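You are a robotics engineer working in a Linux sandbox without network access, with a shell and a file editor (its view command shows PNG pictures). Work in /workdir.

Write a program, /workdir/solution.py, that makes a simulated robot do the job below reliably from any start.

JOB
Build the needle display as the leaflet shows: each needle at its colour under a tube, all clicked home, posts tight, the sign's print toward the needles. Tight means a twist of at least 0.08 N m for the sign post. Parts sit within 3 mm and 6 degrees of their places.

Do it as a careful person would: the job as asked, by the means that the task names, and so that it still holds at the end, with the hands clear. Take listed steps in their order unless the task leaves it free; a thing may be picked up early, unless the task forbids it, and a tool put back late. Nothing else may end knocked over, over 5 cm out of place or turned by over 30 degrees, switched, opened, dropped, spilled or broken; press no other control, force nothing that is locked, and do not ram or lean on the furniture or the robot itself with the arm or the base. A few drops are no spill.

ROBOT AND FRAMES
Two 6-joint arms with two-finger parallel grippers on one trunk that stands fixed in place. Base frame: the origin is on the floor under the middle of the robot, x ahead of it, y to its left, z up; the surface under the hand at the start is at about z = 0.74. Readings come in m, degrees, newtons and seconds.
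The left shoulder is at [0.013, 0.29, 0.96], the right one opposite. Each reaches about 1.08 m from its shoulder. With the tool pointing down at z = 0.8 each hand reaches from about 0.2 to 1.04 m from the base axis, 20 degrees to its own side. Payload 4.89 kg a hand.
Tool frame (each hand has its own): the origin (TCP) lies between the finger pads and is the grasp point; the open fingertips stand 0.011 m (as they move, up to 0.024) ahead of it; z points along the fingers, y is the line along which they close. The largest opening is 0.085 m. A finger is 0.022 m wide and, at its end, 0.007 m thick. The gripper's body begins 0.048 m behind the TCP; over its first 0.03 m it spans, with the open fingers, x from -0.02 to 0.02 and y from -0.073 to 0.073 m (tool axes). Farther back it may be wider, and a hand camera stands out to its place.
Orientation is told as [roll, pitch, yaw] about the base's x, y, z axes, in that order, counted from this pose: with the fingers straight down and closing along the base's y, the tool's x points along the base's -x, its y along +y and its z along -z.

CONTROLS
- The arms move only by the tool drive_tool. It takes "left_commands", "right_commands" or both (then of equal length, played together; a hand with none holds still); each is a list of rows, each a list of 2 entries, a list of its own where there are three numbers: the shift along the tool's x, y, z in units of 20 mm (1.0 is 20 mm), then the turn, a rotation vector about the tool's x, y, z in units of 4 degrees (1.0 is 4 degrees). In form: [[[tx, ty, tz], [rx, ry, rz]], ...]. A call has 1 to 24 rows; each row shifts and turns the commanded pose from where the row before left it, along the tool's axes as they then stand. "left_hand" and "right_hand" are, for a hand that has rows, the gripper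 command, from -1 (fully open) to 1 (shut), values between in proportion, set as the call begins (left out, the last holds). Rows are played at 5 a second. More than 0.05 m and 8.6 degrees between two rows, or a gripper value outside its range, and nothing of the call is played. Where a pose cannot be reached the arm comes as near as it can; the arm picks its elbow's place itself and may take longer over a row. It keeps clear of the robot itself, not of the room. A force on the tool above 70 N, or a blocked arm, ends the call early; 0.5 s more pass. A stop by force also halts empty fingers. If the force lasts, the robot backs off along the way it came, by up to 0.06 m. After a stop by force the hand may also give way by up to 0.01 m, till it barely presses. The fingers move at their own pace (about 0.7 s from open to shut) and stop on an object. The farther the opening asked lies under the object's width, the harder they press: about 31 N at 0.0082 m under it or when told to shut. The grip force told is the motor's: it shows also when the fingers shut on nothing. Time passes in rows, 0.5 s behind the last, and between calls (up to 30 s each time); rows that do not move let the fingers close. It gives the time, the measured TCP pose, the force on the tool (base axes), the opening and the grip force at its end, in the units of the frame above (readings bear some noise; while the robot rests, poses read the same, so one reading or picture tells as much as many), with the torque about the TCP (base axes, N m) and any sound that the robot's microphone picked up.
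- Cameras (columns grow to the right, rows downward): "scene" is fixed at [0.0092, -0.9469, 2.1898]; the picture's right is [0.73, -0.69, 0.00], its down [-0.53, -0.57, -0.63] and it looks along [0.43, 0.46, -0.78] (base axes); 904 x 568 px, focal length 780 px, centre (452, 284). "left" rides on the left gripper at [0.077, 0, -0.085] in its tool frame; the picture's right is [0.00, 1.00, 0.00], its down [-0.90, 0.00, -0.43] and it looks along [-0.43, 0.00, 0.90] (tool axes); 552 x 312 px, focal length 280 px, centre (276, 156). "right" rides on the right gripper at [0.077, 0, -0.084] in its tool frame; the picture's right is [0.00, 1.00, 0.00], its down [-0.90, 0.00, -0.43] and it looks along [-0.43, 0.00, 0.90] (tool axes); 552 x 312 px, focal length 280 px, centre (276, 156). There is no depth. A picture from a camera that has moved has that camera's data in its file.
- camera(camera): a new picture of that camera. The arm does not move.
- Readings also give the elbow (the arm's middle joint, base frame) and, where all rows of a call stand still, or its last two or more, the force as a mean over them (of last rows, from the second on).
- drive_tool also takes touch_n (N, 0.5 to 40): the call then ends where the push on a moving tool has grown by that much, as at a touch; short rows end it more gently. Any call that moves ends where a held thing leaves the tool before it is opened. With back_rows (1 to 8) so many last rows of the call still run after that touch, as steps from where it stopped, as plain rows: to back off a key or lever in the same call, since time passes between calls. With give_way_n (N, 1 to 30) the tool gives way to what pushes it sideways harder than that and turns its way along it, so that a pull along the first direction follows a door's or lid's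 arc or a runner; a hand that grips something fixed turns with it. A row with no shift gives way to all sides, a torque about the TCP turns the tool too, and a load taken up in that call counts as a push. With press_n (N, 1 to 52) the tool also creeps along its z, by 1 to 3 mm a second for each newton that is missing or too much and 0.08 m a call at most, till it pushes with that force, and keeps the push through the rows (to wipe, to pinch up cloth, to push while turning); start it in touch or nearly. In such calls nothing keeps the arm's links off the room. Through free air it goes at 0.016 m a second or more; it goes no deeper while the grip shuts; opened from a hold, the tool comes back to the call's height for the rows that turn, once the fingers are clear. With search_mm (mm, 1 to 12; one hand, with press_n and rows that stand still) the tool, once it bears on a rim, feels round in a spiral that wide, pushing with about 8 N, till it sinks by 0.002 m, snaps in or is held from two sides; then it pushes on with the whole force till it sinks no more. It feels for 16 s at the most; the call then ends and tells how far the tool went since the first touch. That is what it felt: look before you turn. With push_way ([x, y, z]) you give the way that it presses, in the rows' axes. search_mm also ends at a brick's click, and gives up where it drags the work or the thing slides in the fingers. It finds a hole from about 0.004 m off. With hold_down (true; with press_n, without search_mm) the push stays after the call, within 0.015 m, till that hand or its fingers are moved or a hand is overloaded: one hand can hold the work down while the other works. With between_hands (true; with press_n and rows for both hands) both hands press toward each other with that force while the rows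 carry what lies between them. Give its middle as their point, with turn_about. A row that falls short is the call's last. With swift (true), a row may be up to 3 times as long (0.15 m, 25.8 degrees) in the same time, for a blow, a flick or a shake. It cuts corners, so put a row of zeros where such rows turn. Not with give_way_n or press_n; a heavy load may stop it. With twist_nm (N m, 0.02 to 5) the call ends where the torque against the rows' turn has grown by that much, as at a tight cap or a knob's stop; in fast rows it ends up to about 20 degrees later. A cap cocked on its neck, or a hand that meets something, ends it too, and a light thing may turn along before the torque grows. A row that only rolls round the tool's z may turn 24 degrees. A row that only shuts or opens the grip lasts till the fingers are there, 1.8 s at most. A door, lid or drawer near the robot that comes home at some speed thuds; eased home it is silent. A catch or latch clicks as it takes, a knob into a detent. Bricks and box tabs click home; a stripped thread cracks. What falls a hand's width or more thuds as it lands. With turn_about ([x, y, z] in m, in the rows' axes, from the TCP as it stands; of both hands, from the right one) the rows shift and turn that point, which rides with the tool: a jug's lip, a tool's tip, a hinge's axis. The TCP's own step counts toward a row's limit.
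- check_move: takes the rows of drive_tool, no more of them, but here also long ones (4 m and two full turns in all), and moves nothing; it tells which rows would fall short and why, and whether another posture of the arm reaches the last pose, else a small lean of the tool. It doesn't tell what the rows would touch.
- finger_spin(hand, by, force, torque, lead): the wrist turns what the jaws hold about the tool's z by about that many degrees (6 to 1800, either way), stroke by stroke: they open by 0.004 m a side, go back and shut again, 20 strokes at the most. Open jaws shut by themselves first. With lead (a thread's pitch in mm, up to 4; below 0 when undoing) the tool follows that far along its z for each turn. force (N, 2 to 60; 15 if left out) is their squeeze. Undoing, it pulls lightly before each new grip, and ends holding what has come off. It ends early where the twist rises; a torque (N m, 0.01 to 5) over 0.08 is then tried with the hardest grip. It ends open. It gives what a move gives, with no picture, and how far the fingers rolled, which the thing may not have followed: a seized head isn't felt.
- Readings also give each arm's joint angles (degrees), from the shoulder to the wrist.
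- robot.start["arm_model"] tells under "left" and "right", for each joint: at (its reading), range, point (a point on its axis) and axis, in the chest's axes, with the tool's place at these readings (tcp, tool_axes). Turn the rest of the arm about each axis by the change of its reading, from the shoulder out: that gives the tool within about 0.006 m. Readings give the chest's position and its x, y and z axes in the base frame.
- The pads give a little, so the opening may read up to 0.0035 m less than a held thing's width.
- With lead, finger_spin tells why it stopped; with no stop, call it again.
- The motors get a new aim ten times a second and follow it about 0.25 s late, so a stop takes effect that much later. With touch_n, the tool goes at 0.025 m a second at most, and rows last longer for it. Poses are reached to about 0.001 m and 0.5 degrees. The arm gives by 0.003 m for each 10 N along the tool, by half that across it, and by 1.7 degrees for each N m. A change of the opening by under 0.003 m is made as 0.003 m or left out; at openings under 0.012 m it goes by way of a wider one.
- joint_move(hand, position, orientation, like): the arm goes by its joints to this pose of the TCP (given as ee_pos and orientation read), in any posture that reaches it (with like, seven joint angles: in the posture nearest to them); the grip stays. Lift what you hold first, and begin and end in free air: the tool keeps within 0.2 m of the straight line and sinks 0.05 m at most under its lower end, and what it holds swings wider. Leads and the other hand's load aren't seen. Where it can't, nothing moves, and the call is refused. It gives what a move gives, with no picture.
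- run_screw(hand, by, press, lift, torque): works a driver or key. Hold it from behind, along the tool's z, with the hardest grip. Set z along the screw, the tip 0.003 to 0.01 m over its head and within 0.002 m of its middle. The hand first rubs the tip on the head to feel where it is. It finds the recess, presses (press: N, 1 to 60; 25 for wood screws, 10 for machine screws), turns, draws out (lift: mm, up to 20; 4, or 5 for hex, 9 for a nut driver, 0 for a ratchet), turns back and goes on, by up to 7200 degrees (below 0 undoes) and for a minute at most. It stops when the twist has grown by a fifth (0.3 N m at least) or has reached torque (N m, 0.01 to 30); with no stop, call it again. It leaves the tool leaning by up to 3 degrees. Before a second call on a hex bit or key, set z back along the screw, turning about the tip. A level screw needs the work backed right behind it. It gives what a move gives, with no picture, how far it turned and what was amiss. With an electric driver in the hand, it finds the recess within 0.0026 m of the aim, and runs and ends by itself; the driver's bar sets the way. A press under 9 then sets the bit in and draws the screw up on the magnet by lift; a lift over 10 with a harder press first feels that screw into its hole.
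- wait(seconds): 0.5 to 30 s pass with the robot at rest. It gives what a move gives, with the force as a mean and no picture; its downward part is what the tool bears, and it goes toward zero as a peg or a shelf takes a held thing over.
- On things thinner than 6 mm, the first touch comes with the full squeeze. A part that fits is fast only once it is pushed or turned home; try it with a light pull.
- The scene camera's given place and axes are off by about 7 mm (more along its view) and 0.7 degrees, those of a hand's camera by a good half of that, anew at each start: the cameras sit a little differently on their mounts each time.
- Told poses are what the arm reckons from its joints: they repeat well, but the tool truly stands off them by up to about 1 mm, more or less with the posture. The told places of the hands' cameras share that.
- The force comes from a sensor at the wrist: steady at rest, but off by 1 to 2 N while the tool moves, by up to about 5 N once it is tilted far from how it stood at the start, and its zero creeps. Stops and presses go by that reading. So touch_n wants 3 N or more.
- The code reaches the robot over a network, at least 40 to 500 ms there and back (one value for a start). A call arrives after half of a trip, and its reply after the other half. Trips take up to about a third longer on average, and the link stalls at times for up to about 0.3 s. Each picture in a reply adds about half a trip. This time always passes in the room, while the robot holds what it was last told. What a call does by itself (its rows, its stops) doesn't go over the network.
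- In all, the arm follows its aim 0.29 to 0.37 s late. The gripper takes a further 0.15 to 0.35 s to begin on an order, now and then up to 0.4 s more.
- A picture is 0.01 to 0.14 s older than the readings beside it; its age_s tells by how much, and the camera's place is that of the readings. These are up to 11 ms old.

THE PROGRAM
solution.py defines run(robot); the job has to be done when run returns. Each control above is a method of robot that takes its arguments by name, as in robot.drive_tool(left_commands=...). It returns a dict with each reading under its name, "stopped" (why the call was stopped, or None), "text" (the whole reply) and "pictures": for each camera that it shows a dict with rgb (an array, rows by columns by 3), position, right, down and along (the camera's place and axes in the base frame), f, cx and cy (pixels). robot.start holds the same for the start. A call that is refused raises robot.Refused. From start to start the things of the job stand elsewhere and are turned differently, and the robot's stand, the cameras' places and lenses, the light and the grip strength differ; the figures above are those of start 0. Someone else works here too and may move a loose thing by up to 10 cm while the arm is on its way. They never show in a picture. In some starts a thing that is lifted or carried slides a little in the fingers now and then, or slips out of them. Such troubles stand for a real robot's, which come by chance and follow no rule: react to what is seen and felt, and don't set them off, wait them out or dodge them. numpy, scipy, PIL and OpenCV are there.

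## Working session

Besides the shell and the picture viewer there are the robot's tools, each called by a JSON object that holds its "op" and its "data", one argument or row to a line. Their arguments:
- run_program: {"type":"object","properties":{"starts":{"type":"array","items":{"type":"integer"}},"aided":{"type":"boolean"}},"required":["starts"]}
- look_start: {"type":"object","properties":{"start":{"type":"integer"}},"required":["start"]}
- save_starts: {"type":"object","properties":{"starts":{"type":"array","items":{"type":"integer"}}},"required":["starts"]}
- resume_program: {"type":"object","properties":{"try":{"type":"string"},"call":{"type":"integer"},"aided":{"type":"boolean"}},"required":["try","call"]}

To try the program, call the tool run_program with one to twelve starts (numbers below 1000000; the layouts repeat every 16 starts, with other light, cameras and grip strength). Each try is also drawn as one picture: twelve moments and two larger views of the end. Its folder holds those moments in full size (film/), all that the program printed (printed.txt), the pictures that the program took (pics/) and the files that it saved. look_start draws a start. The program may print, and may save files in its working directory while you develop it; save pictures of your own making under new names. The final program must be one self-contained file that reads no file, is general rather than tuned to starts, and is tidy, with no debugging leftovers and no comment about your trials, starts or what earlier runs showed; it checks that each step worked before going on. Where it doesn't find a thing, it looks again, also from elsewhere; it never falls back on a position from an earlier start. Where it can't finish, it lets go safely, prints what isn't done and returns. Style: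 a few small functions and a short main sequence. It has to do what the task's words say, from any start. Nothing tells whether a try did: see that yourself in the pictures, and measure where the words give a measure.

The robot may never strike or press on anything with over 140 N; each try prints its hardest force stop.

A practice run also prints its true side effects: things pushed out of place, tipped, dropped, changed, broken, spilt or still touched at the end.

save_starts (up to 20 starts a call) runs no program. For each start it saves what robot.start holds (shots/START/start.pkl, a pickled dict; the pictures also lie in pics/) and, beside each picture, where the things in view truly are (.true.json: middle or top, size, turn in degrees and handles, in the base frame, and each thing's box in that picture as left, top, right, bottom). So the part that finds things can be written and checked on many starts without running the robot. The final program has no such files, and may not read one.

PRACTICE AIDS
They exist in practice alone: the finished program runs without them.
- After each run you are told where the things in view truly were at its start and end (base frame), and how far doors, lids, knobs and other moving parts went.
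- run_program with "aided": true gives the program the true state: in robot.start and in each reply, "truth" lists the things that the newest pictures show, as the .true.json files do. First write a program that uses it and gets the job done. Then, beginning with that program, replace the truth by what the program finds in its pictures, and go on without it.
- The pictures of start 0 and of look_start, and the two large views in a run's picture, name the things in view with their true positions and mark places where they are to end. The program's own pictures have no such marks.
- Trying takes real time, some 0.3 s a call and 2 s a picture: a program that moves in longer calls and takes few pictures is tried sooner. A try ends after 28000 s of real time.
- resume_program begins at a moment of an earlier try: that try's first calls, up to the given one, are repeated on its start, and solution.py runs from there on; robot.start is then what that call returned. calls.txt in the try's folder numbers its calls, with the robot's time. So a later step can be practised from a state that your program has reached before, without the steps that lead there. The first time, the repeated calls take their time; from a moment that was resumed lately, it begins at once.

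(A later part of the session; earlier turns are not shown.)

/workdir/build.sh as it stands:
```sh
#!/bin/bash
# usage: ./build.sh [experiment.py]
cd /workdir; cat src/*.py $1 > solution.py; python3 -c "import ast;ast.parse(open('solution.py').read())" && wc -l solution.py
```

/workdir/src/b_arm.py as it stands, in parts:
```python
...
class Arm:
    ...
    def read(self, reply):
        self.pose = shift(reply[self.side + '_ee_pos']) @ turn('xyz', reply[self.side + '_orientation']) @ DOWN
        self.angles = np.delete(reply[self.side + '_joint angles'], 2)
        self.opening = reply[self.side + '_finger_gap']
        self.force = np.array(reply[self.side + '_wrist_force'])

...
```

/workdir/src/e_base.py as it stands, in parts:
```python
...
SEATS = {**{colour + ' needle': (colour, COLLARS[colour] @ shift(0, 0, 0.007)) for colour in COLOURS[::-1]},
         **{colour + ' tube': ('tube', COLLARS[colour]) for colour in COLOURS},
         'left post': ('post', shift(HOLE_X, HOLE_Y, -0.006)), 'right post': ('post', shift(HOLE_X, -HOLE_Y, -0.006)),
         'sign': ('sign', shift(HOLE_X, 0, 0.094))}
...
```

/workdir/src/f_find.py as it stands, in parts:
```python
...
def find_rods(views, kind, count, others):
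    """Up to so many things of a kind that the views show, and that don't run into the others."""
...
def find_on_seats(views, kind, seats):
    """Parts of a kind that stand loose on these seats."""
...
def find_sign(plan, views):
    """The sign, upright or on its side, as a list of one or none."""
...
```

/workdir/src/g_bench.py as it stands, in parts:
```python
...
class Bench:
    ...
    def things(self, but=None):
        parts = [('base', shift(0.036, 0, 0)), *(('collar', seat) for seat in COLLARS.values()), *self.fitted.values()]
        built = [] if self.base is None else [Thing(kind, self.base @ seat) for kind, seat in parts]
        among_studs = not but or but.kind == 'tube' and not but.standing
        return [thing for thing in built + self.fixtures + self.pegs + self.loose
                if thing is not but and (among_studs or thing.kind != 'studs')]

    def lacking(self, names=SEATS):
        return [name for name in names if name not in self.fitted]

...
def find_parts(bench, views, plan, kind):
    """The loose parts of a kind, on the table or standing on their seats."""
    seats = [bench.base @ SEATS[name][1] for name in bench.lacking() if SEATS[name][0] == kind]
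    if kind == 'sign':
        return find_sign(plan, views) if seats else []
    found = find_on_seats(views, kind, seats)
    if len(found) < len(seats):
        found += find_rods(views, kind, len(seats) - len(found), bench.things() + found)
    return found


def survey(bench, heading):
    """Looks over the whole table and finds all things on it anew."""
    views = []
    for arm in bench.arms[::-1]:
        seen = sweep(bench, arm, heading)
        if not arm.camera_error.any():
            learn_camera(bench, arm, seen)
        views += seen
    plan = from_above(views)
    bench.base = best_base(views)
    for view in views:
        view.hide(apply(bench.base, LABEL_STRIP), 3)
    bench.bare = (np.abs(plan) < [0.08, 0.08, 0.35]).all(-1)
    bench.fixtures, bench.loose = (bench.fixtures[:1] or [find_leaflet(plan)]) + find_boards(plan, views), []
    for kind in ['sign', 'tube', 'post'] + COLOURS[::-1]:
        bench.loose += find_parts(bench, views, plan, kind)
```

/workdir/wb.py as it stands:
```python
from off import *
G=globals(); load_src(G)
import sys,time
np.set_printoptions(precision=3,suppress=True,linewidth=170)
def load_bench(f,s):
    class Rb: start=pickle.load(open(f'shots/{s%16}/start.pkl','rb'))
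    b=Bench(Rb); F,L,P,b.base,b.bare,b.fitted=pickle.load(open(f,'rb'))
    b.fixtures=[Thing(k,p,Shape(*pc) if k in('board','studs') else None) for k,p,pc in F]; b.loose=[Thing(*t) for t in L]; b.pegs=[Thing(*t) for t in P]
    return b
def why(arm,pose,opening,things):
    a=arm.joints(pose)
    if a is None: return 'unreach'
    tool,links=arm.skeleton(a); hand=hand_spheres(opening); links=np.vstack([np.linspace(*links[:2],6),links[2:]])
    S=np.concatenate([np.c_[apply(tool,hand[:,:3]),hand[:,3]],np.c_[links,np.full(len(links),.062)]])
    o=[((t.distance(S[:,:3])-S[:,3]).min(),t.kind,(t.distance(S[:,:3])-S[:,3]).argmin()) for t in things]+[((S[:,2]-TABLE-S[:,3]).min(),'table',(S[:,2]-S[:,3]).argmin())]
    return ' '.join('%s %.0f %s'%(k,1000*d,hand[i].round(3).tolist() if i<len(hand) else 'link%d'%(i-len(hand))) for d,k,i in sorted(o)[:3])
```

```bash
cd /workdir && export OMP_NUM_THREADS=1 && python3 - <<'EOF'
p='src/g_bench.py'; s=open(p).read()
old=s[s.index("    seats = [bench.base @ SEATS[name][1]"):s.index("def survey(")]
new='''    seats = [bench.base @ SEATS[name][1] for name in bench.lacking() if SEATS[name][0] == kind]
    if not seats:
        return []
    if kind == 'sign':
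        return find_sign(plan, views)
    found = find_on_seats(views, kind, seats)
    found += find_rods(views, kind, len(seats), bench.things() + found)
    return sorted(found, key=lambda part: -part.score)[:len(seats)]


'''
s=s.replace(old,new); open(p,'w').write(s)
EOF
./build.sh exp/debug.py; (timeout 550 python3 p2.py 015_start34:1:0 015_start45:2:0 > /tmp/a.txt 2>&1 & timeout 550 python3 p2.py 015_start41:1:0 015_start37:1:0 > /tmp/b.txt 2>&1; wait); tail -n 30 /tmp/a.txt /tmp/b.txt
```

```text
1411 solution.py
==> /tmp/a.txt <==
015_start34 1 25s si70 tu64 tu64 tu64 tu63 tu62 tu57 tu57 po48 po47 bl48 gr52 ye65 pi53 wh64 [('blue', array([0.908, 0.287, 0.746]))]
   green needle insert l m7.4 w12 tilt15 7s
   yellow needle insert l m7.4 w12 tilt15 6s
   pink needle insert l m7.5 w12 tilt15 7s
   white needle insert l m7.5 w12 tilt15 7s
   blue needle drag l m-1.3 w0 tilt0 5s
   blue needle lay_down l m2.9 w12 tilt10 6s
   blue needle insert l m7.1 w12 tilt52 0s
015_start45 2 21s si72 tu64 tu63 tu62 tu57 tu56 tu56 tu50 po46 po45 wh33 [('white', array([0.922, 0.232, 0.75 ]))]
   white needle lay_down l m4.3 w12 tilt13 6s
   white needle insert l m7.2 w12 tilt52 1s

==> /tmp/b.txt <==
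015_start41 1 27s si63 tu66 tu62 tu60 tu60 tu56 tu47 tu45 po52 po43 pu73 bl31 gr54 ye46 pi50 wh43 [('purple', array([0.752, 0.382, 0.758]))]
   purple needle lay_down l m3.0 w12 tilt10 4s
   purple needle insert l m5.5 w12 tilt45 0s
   blue needle insert l m7.4 w12 tilt15 2s
   green needle insert l m7.4 w12 tilt15 2s
   yellow needle insert l m7.4 w12 tilt15 3s
   pink needle insert l m7.4 w12 tilt15 4s
   white needle insert l m7.4 w12 tilt15 3s
015_start37 1 27s si72 tu67 tu61 tu61 tu58 tu56 tu55 tu49 po50 po45 bl49 gr53 ye71 pi54 wh59 [('blue', array([0.793, 0.035, 0.746]))]
   blue needle lay_down l m3.5 w3 tilt0 5s
   blue needle insert l m5.5 w12 tilt45 0s
   green needle insert l m7.4 w12 tilt15 3s
   yellow needle insert l m7.4 w12 tilt15 2s
   pink needle insert l m7.6 w12 tilt15 3s
   white needle insert l m7.6 w12 tilt15 3s
```

```bash
cd /workdir && rm -rf src_016 && cp -r src src_016
```

```text
(no output)
```

{"op": "run_program", "data": {
  "starts": [34,37,41,45,33,35,36,38,39,42,43,44],
  "aided": true
}}

```text
start 34: the simulator could not run this start; take another

start 37: the program ran to its end; ended at 1572 s after 557 calls; force stops 0; side effects: none; picture: runs/016_start37/film.png
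truly, at the start (base frame, m): header sign middle [0.668, 0.134, 0.757], turned -75.0 degrees; white sample needle middle [0.898, 0.334, 0.779], turned -61.0 degrees; pink sample needle middle [0.86, 0.287, 0.779], turned -61.0 degrees; yellow sample needle middle [0.92, 0.295, 0.779], turned -61.0 degrees; green sample needle middle [0.817, 0.366, 0.779], turned -61.0 degrees; blue sample needle middle [0.882, 0.248, 0.779], turned -61.0 degrees; purple sample needle middle [0.838, 0.327, 0.779], turned -61.0 degrees; orange sample needle middle [0.876, 0.373, 0.779], turned -61.0 degrees; cover tube middle [0.744, -0.202, 0.752], turned 75.0 degrees; cover tube middle [0.64, -0.269, 0.752], turned -1.0 degrees; cover tube middle [0.655, -0.325, 0.752], turned 106.0 degrees; cover tube middle [0.654, -0.383, 0.752], turned -163.0 degrees; cover tube middle [0.755, -0.163, 0.752], turned 49.0 degrees; cover tube middle [0.818, -0.342, 0.789], turned -99.0 degrees; cover tube middle [0.79, -0.387, 0.764], turned -27.0 degrees; sign post middle [0.915, -0.307, 0.805], turned -102.0 degrees
truly, at the end (base frame, m): white sample needle middle [0.834, 0.126, 0.799], turned -80.0 degrees; pink sample needle middle [0.834, 0.084, 0.799], turned -76.0 degrees; yellow sample needle middle [0.835, 0.042, 0.799], turned -41.0 degrees; green sample needle middle [0.835, 0.0, 0.799], turned -78.0 degrees; blue sample needle middle [0.835, -0.042, 0.799], turned -61.0 degrees; purple sample needle middle [0.835, -0.084, 0.799], turned -59.0 degrees; orange sample needle middle [0.835, -0.126, 0.799], turned -93.0 degrees; cover tube middle [0.744, -0.202, 0.752], turned 75.0 degrees; cover tube middle [0.64, -0.269, 0.752], turned -1.0 degrees; cover tube middle [0.655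, -0.325, 0.752], turned 106.0 degrees; cover tube middle [0.654, -0.383, 0.752], turned -163.0 degrees; cover tube middle [0.755, -0.163, 0.752], turned 49.0 degrees; cover tube middle [0.818, -0.342, 0.789], turned -99.0 degrees; cover tube middle [0.79, -0.387, 0.764], turned -27.0 degrees; sign post middle [0.915, -0.307, 0.805], turned -102.0 degrees; sign post middle [0.903, -0.366, 0.805], turned -102.0 degrees
Setback: a part is not where it was.
Setback: a part is not where it was.
Setback: a part is not where it was.
Setback: a part is not where it was.
Setback: a part is not where it was.
Setback: a part is not where it was.
Setback: a part is not where it was.
Not done: white tube, pink tube, yellow tube, green tube, blue tube, purple tube, orange tube, left post, right post, sign, left post tight, right post tight
cpu 251

start 41: the program ran to its end; ended at 1706 s after 589 calls; force stops 0; side effects: none; picture: runs/016_start41/film.png
truly, at the start (base frame, m): header sign middle [0.642, 0.091, 0.757], turned 85.0 degrees; white sample needle middle [0.768, 0.383, 0.779], turned -95.0 degrees; pink sample needle middle [0.71, 0.365, 0.779], turned -95.0 degrees; yellow sample needle middle [0.764, 0.338, 0.779], turned -95.0 degrees; green sample needle middle [0.718, 0.455, 0.779], turned -95.0 degrees; blue sample needle middle [0.707, 0.32, 0.779], turned -95.0 degrees; purple sample needle middle [0.714, 0.41, 0.779], turned -95.0 degrees; orange sample needle middle [0.772, 0.427, 0.779], turned -95.0 degrees; cover tube middle [0.72, -0.119, 0.752], turned -84.0 degrees; cover tube middle [0.756, -0.293, 0.789], turned -60.0 degrees; cover tube middle [0.778, -0.332, 0.789], turned -60.0 degrees; cover tube middle [0.668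, -0.307, 0.752], turned 79.0 degrees; cover tube middle [0.817, -0.168, 0.752], turned 4.0 degrees; cover tube middle [0.872, -0.261, 0.76], turned 108.0 degrees; cover tube middle [0.824, -0.357, 0.764], turned 8.0 degrees; sign post middle [0.89, -0.189, 0.805], turned -60.0 degrees
truly, at the end (base frame, m): header sign middle [0.878, 0.051, 0.876], turned -90.0 degrees; white sample needle middle [0.835, 0.176, 0.799], turned -126.0 degrees; pink sample needle middle [0.835, 0.134, 0.799], turned -123.0 degrees; yellow sample needle middle [0.835, 0.092, 0.799], turned -125.0 degrees; green sample needle middle [0.835, 0.05, 0.799], turned -124.0 degrees; blue sample needle middle [0.835, 0.008, 0.799], turned -126.0 degrees; purple sample needle middle [0.835, -0.034, 0.799], turned 172.0 degrees; orange sample needle middle [0.835, -0.076, 0.799], turned -105.0 degrees; cover tube middle [0.835, 0.092, 0.802], turned -116.0 degrees; cover tube middle [0.835, 0.176, 0.802], turned -17.0 degrees; cover tube middle [0.835, 0.134, 0.802], turned 5.0 degrees; cover tube middle [0.835, 0.05, 0.802], turned -104.0 degrees; cover tube middle [0.835, -0.076, 0.802], turned -151.0 degrees; cover tube middle [0.835, 0.008, 0.802], turned -148.0 degrees; cover tube middle [0.835, -0.034, 0.802], turned -74.0 degrees; sign post middle [0.877, -0.108, 0.815], turned -45.0 degrees
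cpu 182

start 45: the program ran to its end; ended at 2437 s after 876 calls; force stops 0; side effects: none; picture: runs/016_start45/film.png
truly, at the start (base frame, m): header sign middle [0.665, 0.033, 0.757], turned -76.0 degrees; white sample needle middle [0.867, 0.371, 0.779], turned -85.0 degrees; pink sample needle middle [0.813, 0.344, 0.779], turned -85.0 degrees; yellow sample needle middle [0.871, 0.326, 0.779], turned -85.0 degrees; green sample needle middle [0.805, 0.434, 0.779], turned -85.0 degrees; blue sample needle middle [0.817, 0.299, 0.779], turned -85.0 degrees; purple sample needle middle [0.809, 0.389, 0.779], turned -85.0 degrees; orange sample needle middle [0.863, 0.416, 0.779], turned -85.0 degrees; cover tube middle [0.627, -0.214, 0.752], turned 125.0 degrees; cover tube middle [0.619, -0.274, 0.752], turned 71.0 degrees; cover tube middle [0.677, -0.298, 0.752], turned -97.0 degrees; cover tube middle [0.711, -0.464, 0.752], turned 140.0 degrees; cover tube middle [0.832, -0.331, 0.789], turned -91.0 degrees; cover tube middle [0.831, -0.376, 0.789], turned -91.0 degrees; cover tube middle [0.83, -0.448, 0.764], turned 82.0 degrees; sign post middle [0.924, -0.303, 0.805], turned -60.0 degrees
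truly, at the end (base frame, m): header sign middle [0.665, 0.033, 0.757], turned -76.0 degrees; white sample needle middle [0.835, 0.127, 0.799], turned -92.0 degrees; pink sample needle middle [0.835, 0.085, 0.799], turned -97.0 degrees; yellow sample needle middle [0.835, 0.043, 0.799], turned -120.0 degrees; green sample needle middle [0.835, 0.001, 0.799], turned -120.0 degrees; blue sample needle middle [0.835, -0.041, 0.799], turned -136.0 degrees; purple sample needle middle [0.835, -0.083, 0.799], turned 176.0 degrees; orange sample needle middle [0.835, -0.125, 0.799], turned -114.0 degrees; cover tube middle [0.835, 0.043, 0.802], turned -125.0 degrees; cover tube middle [0.835, 0.001, 0.802], turned -121.0 degrees; cover tube middle [0.835, -0.083, 0.802], turned -120.0 degrees; cover tube middle [0.835, -0.041, 0.802], turned 109.0 degrees; cover tube middle [0.835, 0.127, 0.802], turned -7.0 degrees; cover tube middle [0.835, 0.085, 0.802], turned -28.0 degrees; cover tube middle [0.835, -0.125, 0.802], turned -121.0 degrees; sign post middle [0.971, 0.148, 0.748], turned 121.0 degrees
Setback: the left post is not in its hole.
Setback: no part for the right post is to be seen, or to be got at.
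Setback: no part for the right post is to be seen, or to be got at.
Setback: no part for the right post is to be seen, or to be got at.
Setback: a part is not where it was.
Setback: no part for the right post is to be seen, or to be got at.
Setback: no part for the right post is to be seen, or to be got at.
Setback: no part for the right post is to be seen, or to be got at.
Not done: right post, sign, right post tight
cpu 252

start 33: the program ran to its end; ended at 2635 s after 912 calls; force stops 0; side effects: none; picture: runs/016_start33/film.png
truly, at the start (base frame, m): header sign middle [0.62, -0.054, 0.757], turned 92.0 degrees; white sample needle middle [0.903, 0.409, 0.779], turned -92.0 degrees; pink sample needle middle [0.846, 0.389, 0.779], turned -92.0 degrees; yellow sample needle middle [0.902, 0.364, 0.779], turned -92.0 degrees; green sample needle middle [0.85, 0.479, 0.779], turned -92.0 degrees; blue sample needle middle [0.845, 0.344, 0.779], turned -92.0 degrees; purple sample needle middle [0.848, 0.434, 0.779], turned -92.0 degrees; orange sample needle middle [0.905, 0.454, 0.779], turned -92.0 degrees; cover tube middle [0.695, -0.157, 0.764], turned -112.0 degrees; cover tube middle [0.702, -0.222, 0.789], turned -80.0 degrees; cover tube middle [0.748, -0.322, 0.764], turned 170.0 degrees; cover tube middle [0.754, -0.429, 0.752], turned 158.0 degrees; cover tube middle [0.799, -0.167, 0.759], turned 128.0 degrees; cover tube middle [0.816, -0.218, 0.759], turned 143.0 degrees; cover tube middle [0.793, -0.305, 0.764], turned 164.0 degrees; sign post middle [0.864, -0.171, 0.805], turned -80.0 degrees
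truly, at the end (base frame, m): header sign middle [0.878, 0.049, 0.876], turned -90.0 degrees; white sample needle middle [0.836, 0.176, 0.799], turned -126.0 degrees; pink sample needle middle [0.836, 0.134, 0.799], turned -126.0 degrees; yellow sample needle middle [0.836, 0.092, 0.799], turned -125.0 degrees; green sample needle middle [0.836, 0.05, 0.799], turned -124.0 degrees; blue sample needle middle [0.835, 0.008, 0.799], turned -112.0 degrees; purple sample needle middle [0.835, -0.034, 0.799], turned -150.0 degrees; cover tube middle [0.835, 0.008, 0.802], turned -80.0 degrees; cover tube middle [0.836, 0.176, 0.802], turned -44.0 degrees; cover tube middle [0.835, -0.034, 0.802], turned -119.0 degrees; cover tube middle [0.836, 0.134, 0.802], turned -128.0 degrees; cover tube middle [0.835, -0.076, 0.802], turned 158.0 degrees; cover tube middle [0.836, 0.092, 0.802], turned -30.0 degrees; cover tube middle [0.836, 0.05, 0.802], turned -105.0 degrees; sign post middle [0.877, -0.109, 0.815], turned -80.0 degrees; sign post middle [0.878, 0.207, 0.815], turned -50.0 degrees
Setback: a part slipped out of the fingers.
Setback: the purple needle did not go into its seat.
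Setback: the green tube did not go into its seat.
cpu 318

start 35: the simulator could not run this start; take another

start 36: the program ran to its end; ended at 2217 s after 742 calls; force stops 0; side effects: none; picture: runs/016_start36/film.png
truly, at the start (base frame, m): header sign middle [0.67, -0.058, 0.757], turned -103.0 degrees; white sample needle middle [0.807, 0.288, 0.779], turned -55.0 degrees; pink sample needle middle [0.774, 0.238, 0.779], turned -55.0 degrees; yellow sample needle middle [0.833, 0.251, 0.779], turned -55.0 degrees; green sample needle middle [0.723, 0.312, 0.779], turned -55.0 degrees; blue sample needle middle [0.8, 0.201, 0.779], turned -55.0 degrees; purple sample needle middle [0.748, 0.275, 0.779], turned -55.0 degrees; orange sample needle middle [0.782, 0.325, 0.779], turned -55.0 degrees; cover tube middle [0.779, -0.283, 0.752], turned 112.0 degrees; cover tube middle [0.757, -0.385, 0.764], turned -18.0 degrees; cover tube middle [0.726, -0.432, 0.789], turned -96.0 degrees; cover tube middle [0.7, -0.523, 0.752], turned -33.0 degrees; cover tube middle [0.833, -0.346, 0.752], turned 3.0 degrees; cover tube middle [0.828, -0.442, 0.752], turned -16.0 degrees; cover tube middle [0.871, -0.425, 0.752], turned 25.0 degrees; sign post middle [0.924, -0.282, 0.805], turned -73.0 degrees
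truly, at the end (base frame, m): header sign middle [0.877, -0.051, 0.876], turned -90.0 degrees; white sample needle middle [0.834, 0.076, 0.799], turned -72.0 degrees; pink sample needle middle [0.834, 0.034, 0.799], turned -70.0 degrees; yellow sample needle middle [0.835, -0.008, 0.799], turned 168.0 degrees; green sample needle middle [0.835, -0.05, 0.799], turned -85.0 degrees; blue sample needle middle [0.835, -0.092, 0.799], turned -54.0 degrees; purple sample needle middle [0.835, -0.134, 0.799], turned -54.0 degrees; orange sample needle middle [0.835, -0.176, 0.799], turned -70.0 degrees; cover tube middle [0.834, 0.034, 0.802], turned -104.0 degrees; cover tube middle [0.835, -0.008, 0.801], turned -102.0 degrees; cover tube middle [0.834, 0.076, 0.802], turned -46.0 degrees; cover tube middle [0.835, -0.05, 0.802], turned -120.0 degrees; cover tube middle [0.835, -0.176, 0.802], turned 180.0 degrees; cover tube middle [0.835, -0.134, 0.802], turned -133.0 degrees; cover tube middle [0.835, -0.092, 0.802], turned -61.0 degrees; sign post middle [0.876, 0.108, 0.815], turned -51.0 degrees
Setback: a part slipped out of the fingers.
Setback: a part slipped out of the fingers.
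cpu 262

start 38: the program did not end by itself; ended at 104 s after 54 calls; force stops 0; side effects: none; picture: runs/016_start38/film.png
truly, at the start (base frame, m): header sign middle [0.669, 0.02, 0.757], turned 90.0 degrees; white sample needle middle [0.836, 0.267, 0.779], turned -104.0 degrees; pink sample needle middle [0.776, 0.259, 0.779], turned -104.0 degrees; yellow sample needle middle [0.825, 0.224, 0.779], turned -104.0 degrees; green sample needle middle [0.798, 0.347, 0.779], turned -104.0 degrees; blue sample needle middle [0.765, 0.216, 0.779], turned -104.0 degrees; purple sample needle middle [0.787, 0.303, 0.779], turned -104.0 degrees; orange sample needle middle [0.847, 0.311, 0.779], turned -104.0 degrees; cover tube middle [0.792, -0.27, 0.752], turned -135.0 degrees; cover tube middle [0.694, -0.363, 0.752], turned -169.0 degrees; cover tube middle [0.666, -0.421, 0.752], turned 144.0 degrees; cover tube middle [0.745, -0.536, 0.752], turned -126.0 degrees; cover tube middle [0.881, -0.354, 0.752], turned 170.0 degrees; cover tube middle [0.81, -0.401, 0.789], turned -95.0 degrees; cover tube middle [0.857, -0.472, 0.752], turned -19.0 degrees; sign post middle [0.931, -0.296, 0.805], turned -94.0 degrees
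truly, at the end (base frame, m): header sign middle [0.669, 0.02, 0.757], turned 90.0 degrees; pink sample needle middle [0.776, 0.259, 0.779], turned -104.0 degrees; yellow sample needle middle [0.825, 0.224, 0.779], turned -104.0 degrees; blue sample needle middle [0.765, 0.216, 0.779], turned -104.0 degrees; cover tube middle [0.792, -0.27, 0.752], turned -135.0 degrees; cover tube middle [0.694, -0.363, 0.752], turned -169.0 degrees; cover tube middle [0.666, -0.421, 0.752], turned 144.0 degrees; cover tube middle [0.745, -0.536, 0.752], turned -126.0 degrees; cover tube middle [0.881, -0.354, 0.752], turned 170.0 degrees; cover tube middle [0.81, -0.401, 0.789], turned -95.0 degrees; cover tube middle [0.857, -0.472, 0.752], turned -19.0 degrees; sign post middle [0.931, -0.296, 0.805], turned -94.0 degrees; sign post middle [0.927, -0.356, 0.805], turned -94.0 degrees; display plinth middle [0.849, -0.05, 0.76], turned -90.0 degrees; needle board middle [0.809, 0.274, 0.749], turned -104.0 degrees; leaflet middle [1.13, -0.059, 0.873], turned -78.0 degrees

start 39: the program ran to its end; ended at 2098 s after 729 calls; force stops 0; side effects: none; picture: runs/016_start39/film.png
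truly, at the start (base frame, m): header sign middle [0.664, -0.056, 0.757], turned -99.0 degrees; white sample needle middle [0.893, 0.276, 0.779], turned -102.0 degrees; pink sample needle middle [0.833, 0.265, 0.779], turned -102.0 degrees; yellow sample needle middle [0.884, 0.231, 0.779], turned -102.0 degrees; green sample needle middle [0.851, 0.353, 0.779], turned -102.0 degrees; blue sample needle middle [0.824, 0.221, 0.779], turned -102.0 degrees; purple sample needle middle [0.842, 0.309, 0.779], turned -102.0 degrees; orange sample needle middle [0.902, 0.32, 0.779], turned -102.0 degrees; cover tube middle [0.766, -0.196, 0.752], turned 117.0 degrees; cover tube middle [0.634, -0.32, 0.752], turned 172.0 degrees; cover tube middle [0.664, -0.401, 0.789], turned -118.0 degrees; cover tube middle [0.671, -0.47, 0.764], turned -100.0 degrees; cover tube middle [0.814, -0.329, 0.752], turned 47.0 degrees; cover tube middle [0.724, -0.407, 0.789], turned -118.0 degrees; cover tube middle [0.831, -0.381, 0.752], turned -126.0 degrees; sign post middle [0.872, -0.278, 0.805], turned -73.0 degrees
truly, at the end (base frame, m): header sign middle [0.876, -0.05, 0.876], turned -89.0 degrees; white sample needle middle [0.832, 0.076, 0.799], turned -122.0 degrees; pink sample needle middle [0.833, 0.034, 0.799], turned -124.0 degrees; yellow sample needle middle [0.833, -0.008, 0.799], turned -117.0 degrees; green sample needle middle [0.834, -0.05, 0.799], turned -135.0 degrees; blue sample needle middle [0.834, -0.092, 0.799], turned -134.0 degrees; purple sample needle middle [0.835, -0.134, 0.799], turned 175.0 degrees; orange sample needle middle [0.835, -0.176, 0.799], turned -115.0 degrees; cover tube middle [0.834, -0.05, 0.802], turned -147.0 degrees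; cover tube middle [0.833, -0.008, 0.802], turned -43.0 degrees; cover tube middle [0.833, 0.034, 0.802], turned -45.0 degrees; cover tube middle [0.834, -0.092, 0.802], turned -132.0 degrees; cover tube middle [0.835, -0.176, 0.802], turned 121.0 degrees; cover tube middle [0.832, 0.076, 0.802], turned -74.0 degrees; cover tube middle [0.835, -0.134, 0.802], turned 75.0 degrees; sign post middle [0.874, 0.108, 0.815], turned -39.0 degrees
Setback: the fingers did not get hold of a part.
Setback: a part is not where it was.
cpu 256

start 42: the program ran to its end; ended at 1686 s after 602 calls; force stops 0; side effects: none; picture: runs/016_start42/film.png
truly, at the start (base frame, m): header sign middle [0.703, -0.005, 0.757], turned -90.0 degrees; white sample needle middle [0.851, 0.227, 0.779], turned -87.0 degrees; pink sample needle middle [0.796, 0.202, 0.779], turned -87.0 degrees; yellow sample needle middle [0.853, 0.182, 0.779], turned -87.0 degrees; green sample needle middle [0.792, 0.292, 0.779], turned -87.0 degrees; blue sample needle middle [0.798, 0.157, 0.779], turned -87.0 degrees; purple sample needle middle [0.794, 0.247, 0.779], turned -87.0 degrees; orange sample needle middle [0.849, 0.272, 0.779], turned -87.0 degrees; cover tube middle [0.658, -0.31, 0.752], turned 31.0 degrees; cover tube middle [0.68, -0.375, 0.752], turned 177.0 degrees; cover tube middle [0.675, -0.471, 0.752], turned 159.0 degrees; cover tube middle [0.733, -0.553, 0.752], turned 177.0 degrees; cover tube middle [0.793, -0.331, 0.764], turned -82.0 degrees; cover tube middle [0.788, -0.415, 0.789], turned -90.0 degrees; cover tube middle [0.804, -0.488, 0.764], turned 121.0 degrees; sign post middle [0.931, -0.365, 0.805], turned -112.0 degrees
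truly, at the end (base frame, m): header sign middle [0.875, -0.101, 0.876], turned -90.0 degrees; white sample needle middle [0.835, 0.026, 0.799], turned -100.0 degrees; pink sample needle middle [0.835, -0.016, 0.799], turned -98.0 degrees; yellow sample needle middle [0.834, -0.058, 0.799], turned -138.0 degrees; green sample needle middle [0.834, -0.1, 0.799], turned -118.0 degrees; blue sample needle middle [0.834, -0.142, 0.799], turned -136.0 degrees; purple sample needle middle [0.833, -0.184, 0.799], turned -117.0 degrees; orange sample needle middle [0.833, -0.226, 0.799], turned -118.0 degrees; cover tube middle [0.834, -0.1, 0.802], turned -120.0 degrees; cover tube middle [0.833, -0.184, 0.802], turned 168.0 degrees; cover tube middle [0.834, -0.058, 0.802], turned -37.0 degrees; cover tube middle [0.835, -0.016, 0.802], turned -106.0 degrees; cover tube middle [0.834, -0.142, 0.802], turned -135.0 degrees; cover tube middle [0.835, 0.026, 0.802], turned -60.0 degrees; cover tube middle [0.833, -0.226, 0.802], turned -120.0 degrees; sign post middle [0.875, -0.259, 0.815], turned -112.0 degrees
cpu 212

start 43: the program ran to its end; ended at 1797 s after 578 calls; force stops 0; side effects: none; picture: runs/016_start43/film.png
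truly, at the start (base frame, m): header sign middle [0.666, 0.026, 0.757], turned -82.0 degrees; white sample needle middle [0.764, 0.311, 0.779], turned -125.0 degrees; pink sample needle middle [0.705, 0.325, 0.779], turned -125.0 degrees; yellow sample needle middle [0.738, 0.274, 0.779], turned -125.0 degrees; green sample needle middle [0.757, 0.398, 0.779], turned -125.0 degrees; blue sample needle middle [0.679, 0.288, 0.779], turned -125.0 degrees; purple sample needle middle [0.731, 0.362, 0.779], turned -125.0 degrees; orange sample needle middle [0.79, 0.348, 0.779], turned -125.0 degrees; cover tube middle [0.806, -0.197, 0.752], turned 42.0 degrees; cover tube middle [0.669, -0.249, 0.752], turned -90.0 degrees; cover tube middle [0.636, -0.348, 0.752], turned -100.0 degrees; cover tube middle [0.738, -0.414, 0.764], turned -1.0 degrees; cover tube middle [0.814, -0.301, 0.789], turned -91.0 degrees; cover tube middle [0.813, -0.346, 0.789], turned -91.0 degrees; cover tube middle [0.813, -0.449, 0.761], turned -54.0 degrees; sign post middle [0.995, -0.288, 0.805], turned -68.0 degrees
truly, at the end (base frame, m): header sign middle [0.878, -0.001, 0.876], turned -89.0 degrees; white sample needle middle [0.835, 0.125, 0.799], turned -128.0 degrees; pink sample needle middle [0.836, 0.083, 0.799], turned -129.0 degrees; yellow sample needle middle [0.836, 0.041, 0.799], turned -132.0 degrees; green sample needle middle [0.836, -0.001, 0.799], turned -155.0 degrees; blue sample needle middle [0.837, -0.043, 0.799], turned -143.0 degrees; purple sample needle middle [0.837, -0.085, 0.799], turned 172.0 degrees; orange sample needle middle [0.838, -0.127, 0.799], turned 172.0 degrees; cover tube middle [0.838, -0.127, 0.802], turned 59.0 degrees; cover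 tube middle [0.836, -0.001, 0.802], turned -118.0 degrees; cover tube middle [0.836, 0.041, 0.802], turned -116.0 degrees; cover tube middle [0.837, -0.085, 0.802], turned -125.0 degrees; cover tube middle [0.836, 0.083, 0.802], turned -28.0 degrees; cover tube middle [0.835, 0.125, 0.802], turned -1.0 degrees; cover tube middle [0.837, -0.043, 0.802], turned -138.0 degrees; sign post middle [0.877, 0.158, 0.815], turned -37.0 degrees
cpu 165

start 44: the program ran to its end; ended at 2289 s after 720 calls; force stops 0; side effects: none; picture: runs/016_start44/film.png
truly, at the start (base frame, m): header sign middle [0.724, -0.023, 0.757], turned 103.0 degrees; white sample needle middle [0.859, 0.301, 0.779], turned -75.0 degrees; pink sample needle middle [0.811, 0.265, 0.779], turned -75.0 degrees; yellow sample needle middle [0.871, 0.257, 0.779], turned -75.0 degrees; green sample needle middle [0.788, 0.352, 0.779], turned -75.0 degrees; blue sample needle middle [0.822, 0.221, 0.779], turned -75.0 degrees; purple sample needle middle [0.8, 0.308, 0.779], turned -75.0 degrees; orange sample needle middle [0.848, 0.344, 0.779], turned -75.0 degrees; cover tube middle [0.732, -0.247, 0.789], turned -90.0 degrees; cover tube middle [0.681, -0.354, 0.752], turned -71.0 degrees; cover tube middle [0.757, -0.428, 0.752], turned -96.0 degrees; cover tube middle [0.718, -0.474, 0.752], turned 139.0 degrees; cover tube middle [0.807, -0.289, 0.764], turned -72.0 degrees; cover tube middle [0.84, -0.329, 0.752], turned -31.0 degrees; cover tube middle [0.785, -0.484, 0.752], turned 157.0 degrees; sign post middle [0.9, -0.274, 0.805], turned -73.0 degrees
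truly, at the end (base frame, m): header sign middle [0.877, 0.0, 0.876], turned -90.0 degrees; white sample needle middle [0.836, 0.126, 0.799], turned -85.0 degrees; pink sample needle middle [0.835, 0.084, 0.799], turned -85.0 degrees; yellow sample needle middle [0.835, 0.042, 0.799], turned -105.0 degrees; green sample needle middle [0.835, 0.0, 0.799], turned -88.0 degrees; blue sample needle middle [0.835, -0.042, 0.799], turned -140.0 degrees; purple sample needle middle [0.835, -0.084, 0.799], turned -121.0 degrees; orange sample needle middle [0.835, -0.126, 0.799], turned -101.0 degrees; cover tube middle [0.836, 0.126, 0.802], turned -60.0 degrees; cover tube middle [0.835, 0.0, 0.802], turned -104.0 degrees; cover tube middle [0.835, -0.084, 0.802], turned -44.0 degrees; cover tube middle [0.835, 0.042, 0.802], turned -89.0 degrees; cover tube middle [0.835, -0.042, 0.802], turned -149.0 degrees; cover tube middle [0.835, -0.126, 0.802], turned 29.0 degrees; cover tube middle [0.835, 0.084, 0.802], turned -117.0 degrees; sign post middle [0.878, 0.158, 0.815], turned -41.0 degrees
Setback: the fingers met something on their way down.
Setback: the fingers met something on their way down.
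cpu 234
```

```bash
cd /workdir; ls runs/016_start38 runs/016_start34 runs/016_start35 2>&1 | head -40; cat runs/016_start38/printed.txt; tail -5 runs/016_start38/log.txt; tail -3 runs/016_start38/calls.txt; free -g; python3 brief.py runs/016_start37 runs/016_start45 | cut -c1-260
```

```text
runs/016_start34:
log.txt
pics
printed.txt
solution.py

runs/016_start35:
log.txt
pics
printed.txt
solution.py

runs/016_start38:
calls.txt
film
film.png
log.txt
pics
printed.txt
solution.py
   #1 r t2 ('grip', 0.0852) off [0.0,0.0,0.0] 0.0deg F [0.2,-0.1,0.2] T [0.02,0.04,-0.01] gap 85.3 
   #28 l t53 ('grip', 0.0852) off [-0.1,0.2,0.0] 0.0deg F [0.5,-0.3,0.2] T [0.06,0.05,0.0] gap 85.3 
52 98.5 s camera
53 103.9 s drive_tool
54 104.0 s camera
               total        used        free      shared  buff/cache   available
Mem:               3           0           3           0           0           3
Swap:              0           0           0
== runs/016_start37

#53 survey si72 tu67 tu61 tu60 tu58 tu56 tu55 tu51 po49 po45 or62 pu53 bl39 gr51 ye70 pi55 wh57 [812.6,1.7] 
#53 orN L|15 m7.3 c.51[0,1,0] h[0,1,0] t7.1 P* H[-0.2,-0.0,-0.2] 
#75 puN L|15 m7.3 c.47[1,1,0] h[1,0,-1] t6.7 P* H[0.1,-0.1,-0.6] 
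#98 blN L|15 m7.4 c.41[0,-0,0] h[0,-0,-1] t11.5 S-5.7* H[-1.4,-0.6,-0.2] 
#115 grN L|15 m7.4 c.43[1,-1,0] h[-0,-0,-0] t10.9 S-5.2* H[-1.5,-0.1,-0.3] 
#132 yeN L|15 m7.3 c.55[0,-0,0] h[0,1,0] t11.7 S-5.7* H[-0.6,0.3,-0.0] 
#155 piN L|15 m7.6 c.53[-0,-0,0] h[-0,0,-0] t11.2 S-5.3* H[-0.5,0.1,-0.1] 
#178 whN L|15 m7.6 c.48[-0,-0,0] h[-0,-0,-0] t10.4 S-5.0* H[-1.8,-0.0,-0.6] 
#202 whT R|15 m7.3 
!! #211 look_closely a part is not where it was 
#255 survey si73 tu67 tu61 tu60 tu58 tu55 tu55 tu51 po49 po45 [811.5,1.7] 
#259 whT R|15 m7.3 
!! #268 look_closely a part is not where it was 
#312 survey si72 tu67 tu64 tu59 tu59 tu57 tu55 tu46 po48 po38 [811.9,-0.4] 
#316 whT R|15 m7.3 
!! #325 look_closely a part is not where it was 
#369 survey si68 tu62 tu59 tu58 tu57 tu54 tu53 tu52 po49 po47 [811.3,1.4] 
#373 whT R|15 m7.3 
!! #382 look_closely a part is not where it was 
#426 survey si73 tu66 tu61 tu59 tu59 tu56 tu55 tu51 po49 po45 [811.4,1.7] 
#430 whT R|15 m7.3 
!! #439 look_closely a part is not where it was 
#483 survey si71 tu69 tu63 tu62 tu60 tu59 tu56 tu45 po45 po38 [811.8,-0.3] 
#487 whT R|15 m7.3 
!! #496 look_closely a part is not where it was 
#540 survey si71 tu64 tu63 tu63 tu58 tu56 tu52 tu48 po50 po47 [811.2,1.4] 
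#544 whT R|15 m7.3 
!! #553 look_closely a part is not where it was
== runs/016_start45

#54 survey si72 tu68 tu63 tu62 tu61 tu60 tu57 tu57 po45 po37 or64 pu46 bl46 gr50 ye56 pi51 wh55 [811.8,0.0] 
#54 orN L|15 m7.3 c.50[-1,1,0] h[-1,-0,-1] t6.9 P* H[0.1,0.3,-0.3] 
#77 puN L|15 m7.2 c.39[0,0,0] h[1,-1,-0] t7.3 P* H[0.7,-0.5,-3.1] 
#98 blN L|15 m7.4 c.38[0,1,0] h[0,-0,-0] t7.2 P* H[-0.1,0.0,-0.2] 
#116 grN L|15 m7.4 c.39[1,0,0] h[-0,-0,-0] t7.4 P* H[0.2,-0.5,0.1] 
#136 yeN L|15 m7.5 c.46[-0,0,0] h[0,0,-0] t7.3 P* H[0.1,-0.3,-0.7] 
#153 piN L|15 m7.5 c.39[-0,0,0] h[-0,-0,-1] t10.8 S-5.2* H[-1.1,-0.8,-0.4] 
#176 whN L|15 m7.5 c.42[-1,0,0] h[-0,1,-0]/4 t10.7 S-5.4* H[1.2,-1.2,-0.7] 
#202 whT R|15 m7.3 c.51[-1,0,0] h[-0,-1,-1] t6.1 P* H[0.7,0.5,-1.3] 
#222 piT R|15 m7.2 c.46[-1,1,0] h[-2,-1,1] t12.2 S?-6.8 P* H[0.3,-0.5,-1.8] 
#247 yeT R_38 m7.1 c.59[-2,-0,0] h[0,1,-1] t9.9 S-6.7* H[2.4,1.3,-2.8] 
#265 grT R_38 m7.1 c.57[-1,-0,0] h[-0,0,-2] t5.1 P* H[0.8,0.3,-2.4] 
#289 blT R_38 m7.1 c.59[-1,0,0] h[-1,0,-0] t10.3 S?-5.7 P* H[1.0,-0.2,-3.0] 
#313 puT R_38 m7.0 c.60[-1,-0,0] h[0,0,-1] t10.0 S-6.0* H[-0.3,0.1,-2.0] 
#330 orT R~w22:90 m4.5 c.61[-2,-1,0] t8.1 
#346 orT R_52 m6.2 c.58[-1,1,0] h[-0,1,1] t13.0 S?-6.4 P* H[1.1,-0.9,-0.6] 
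#373 leP R|25 m7.2 c.47[-2,-0,-0] h[-2,-1,0] h[-2,0,1] h[-1,-1,-0] t11.1 S?-1.7 P S?-1.6 H[1.4,3.9,1.9] stroke lean 0 rows 25 
!! #413 tighten the left post is not in its hole 
#459 survey si73 po39 po28_[1030,-54,748] [811.2,0.1] 
#467 leP R|25 m7.2 c.39 t11.3 S-5.8 H[0.6,-0.8,-0.5] stroke lean 0 rows 25 T. T. T. T. T. T. T. T12 T3 
!! #542 choose no part for the right post is to be seen, or to be got at 
#588 survey si74 po30_[1023,120,748] [810.7,0.5] 
!! #596 choose no part for the right post is to be seen, or to be got at 
#642 survey si71 po28_[1024,120,748] [812.0,0.7] 
!! #650 choose no part for the right post is to be seen, or to be got at 
#696 survey si66 po26_[672,111,755] [810.5,0.3] 
#704 riP RDRAG90 m-1.3 
!! #711 look_closely a part is not where it was 
#756 survey si71 po28_[1028,10,748] [810.6,0.5] 
!! #764 choose no part for the right post is to be seen, or to be got at 
#810 survey si73 po27_[1023,126,748] [810.7,0.8] 
!! #818 choose no part for the right post is to be seen, or to be got at 
#864 survey si69 [810.8,0.6] 
!! #872 choose no part for the right post is to be seen, or to be got at
```

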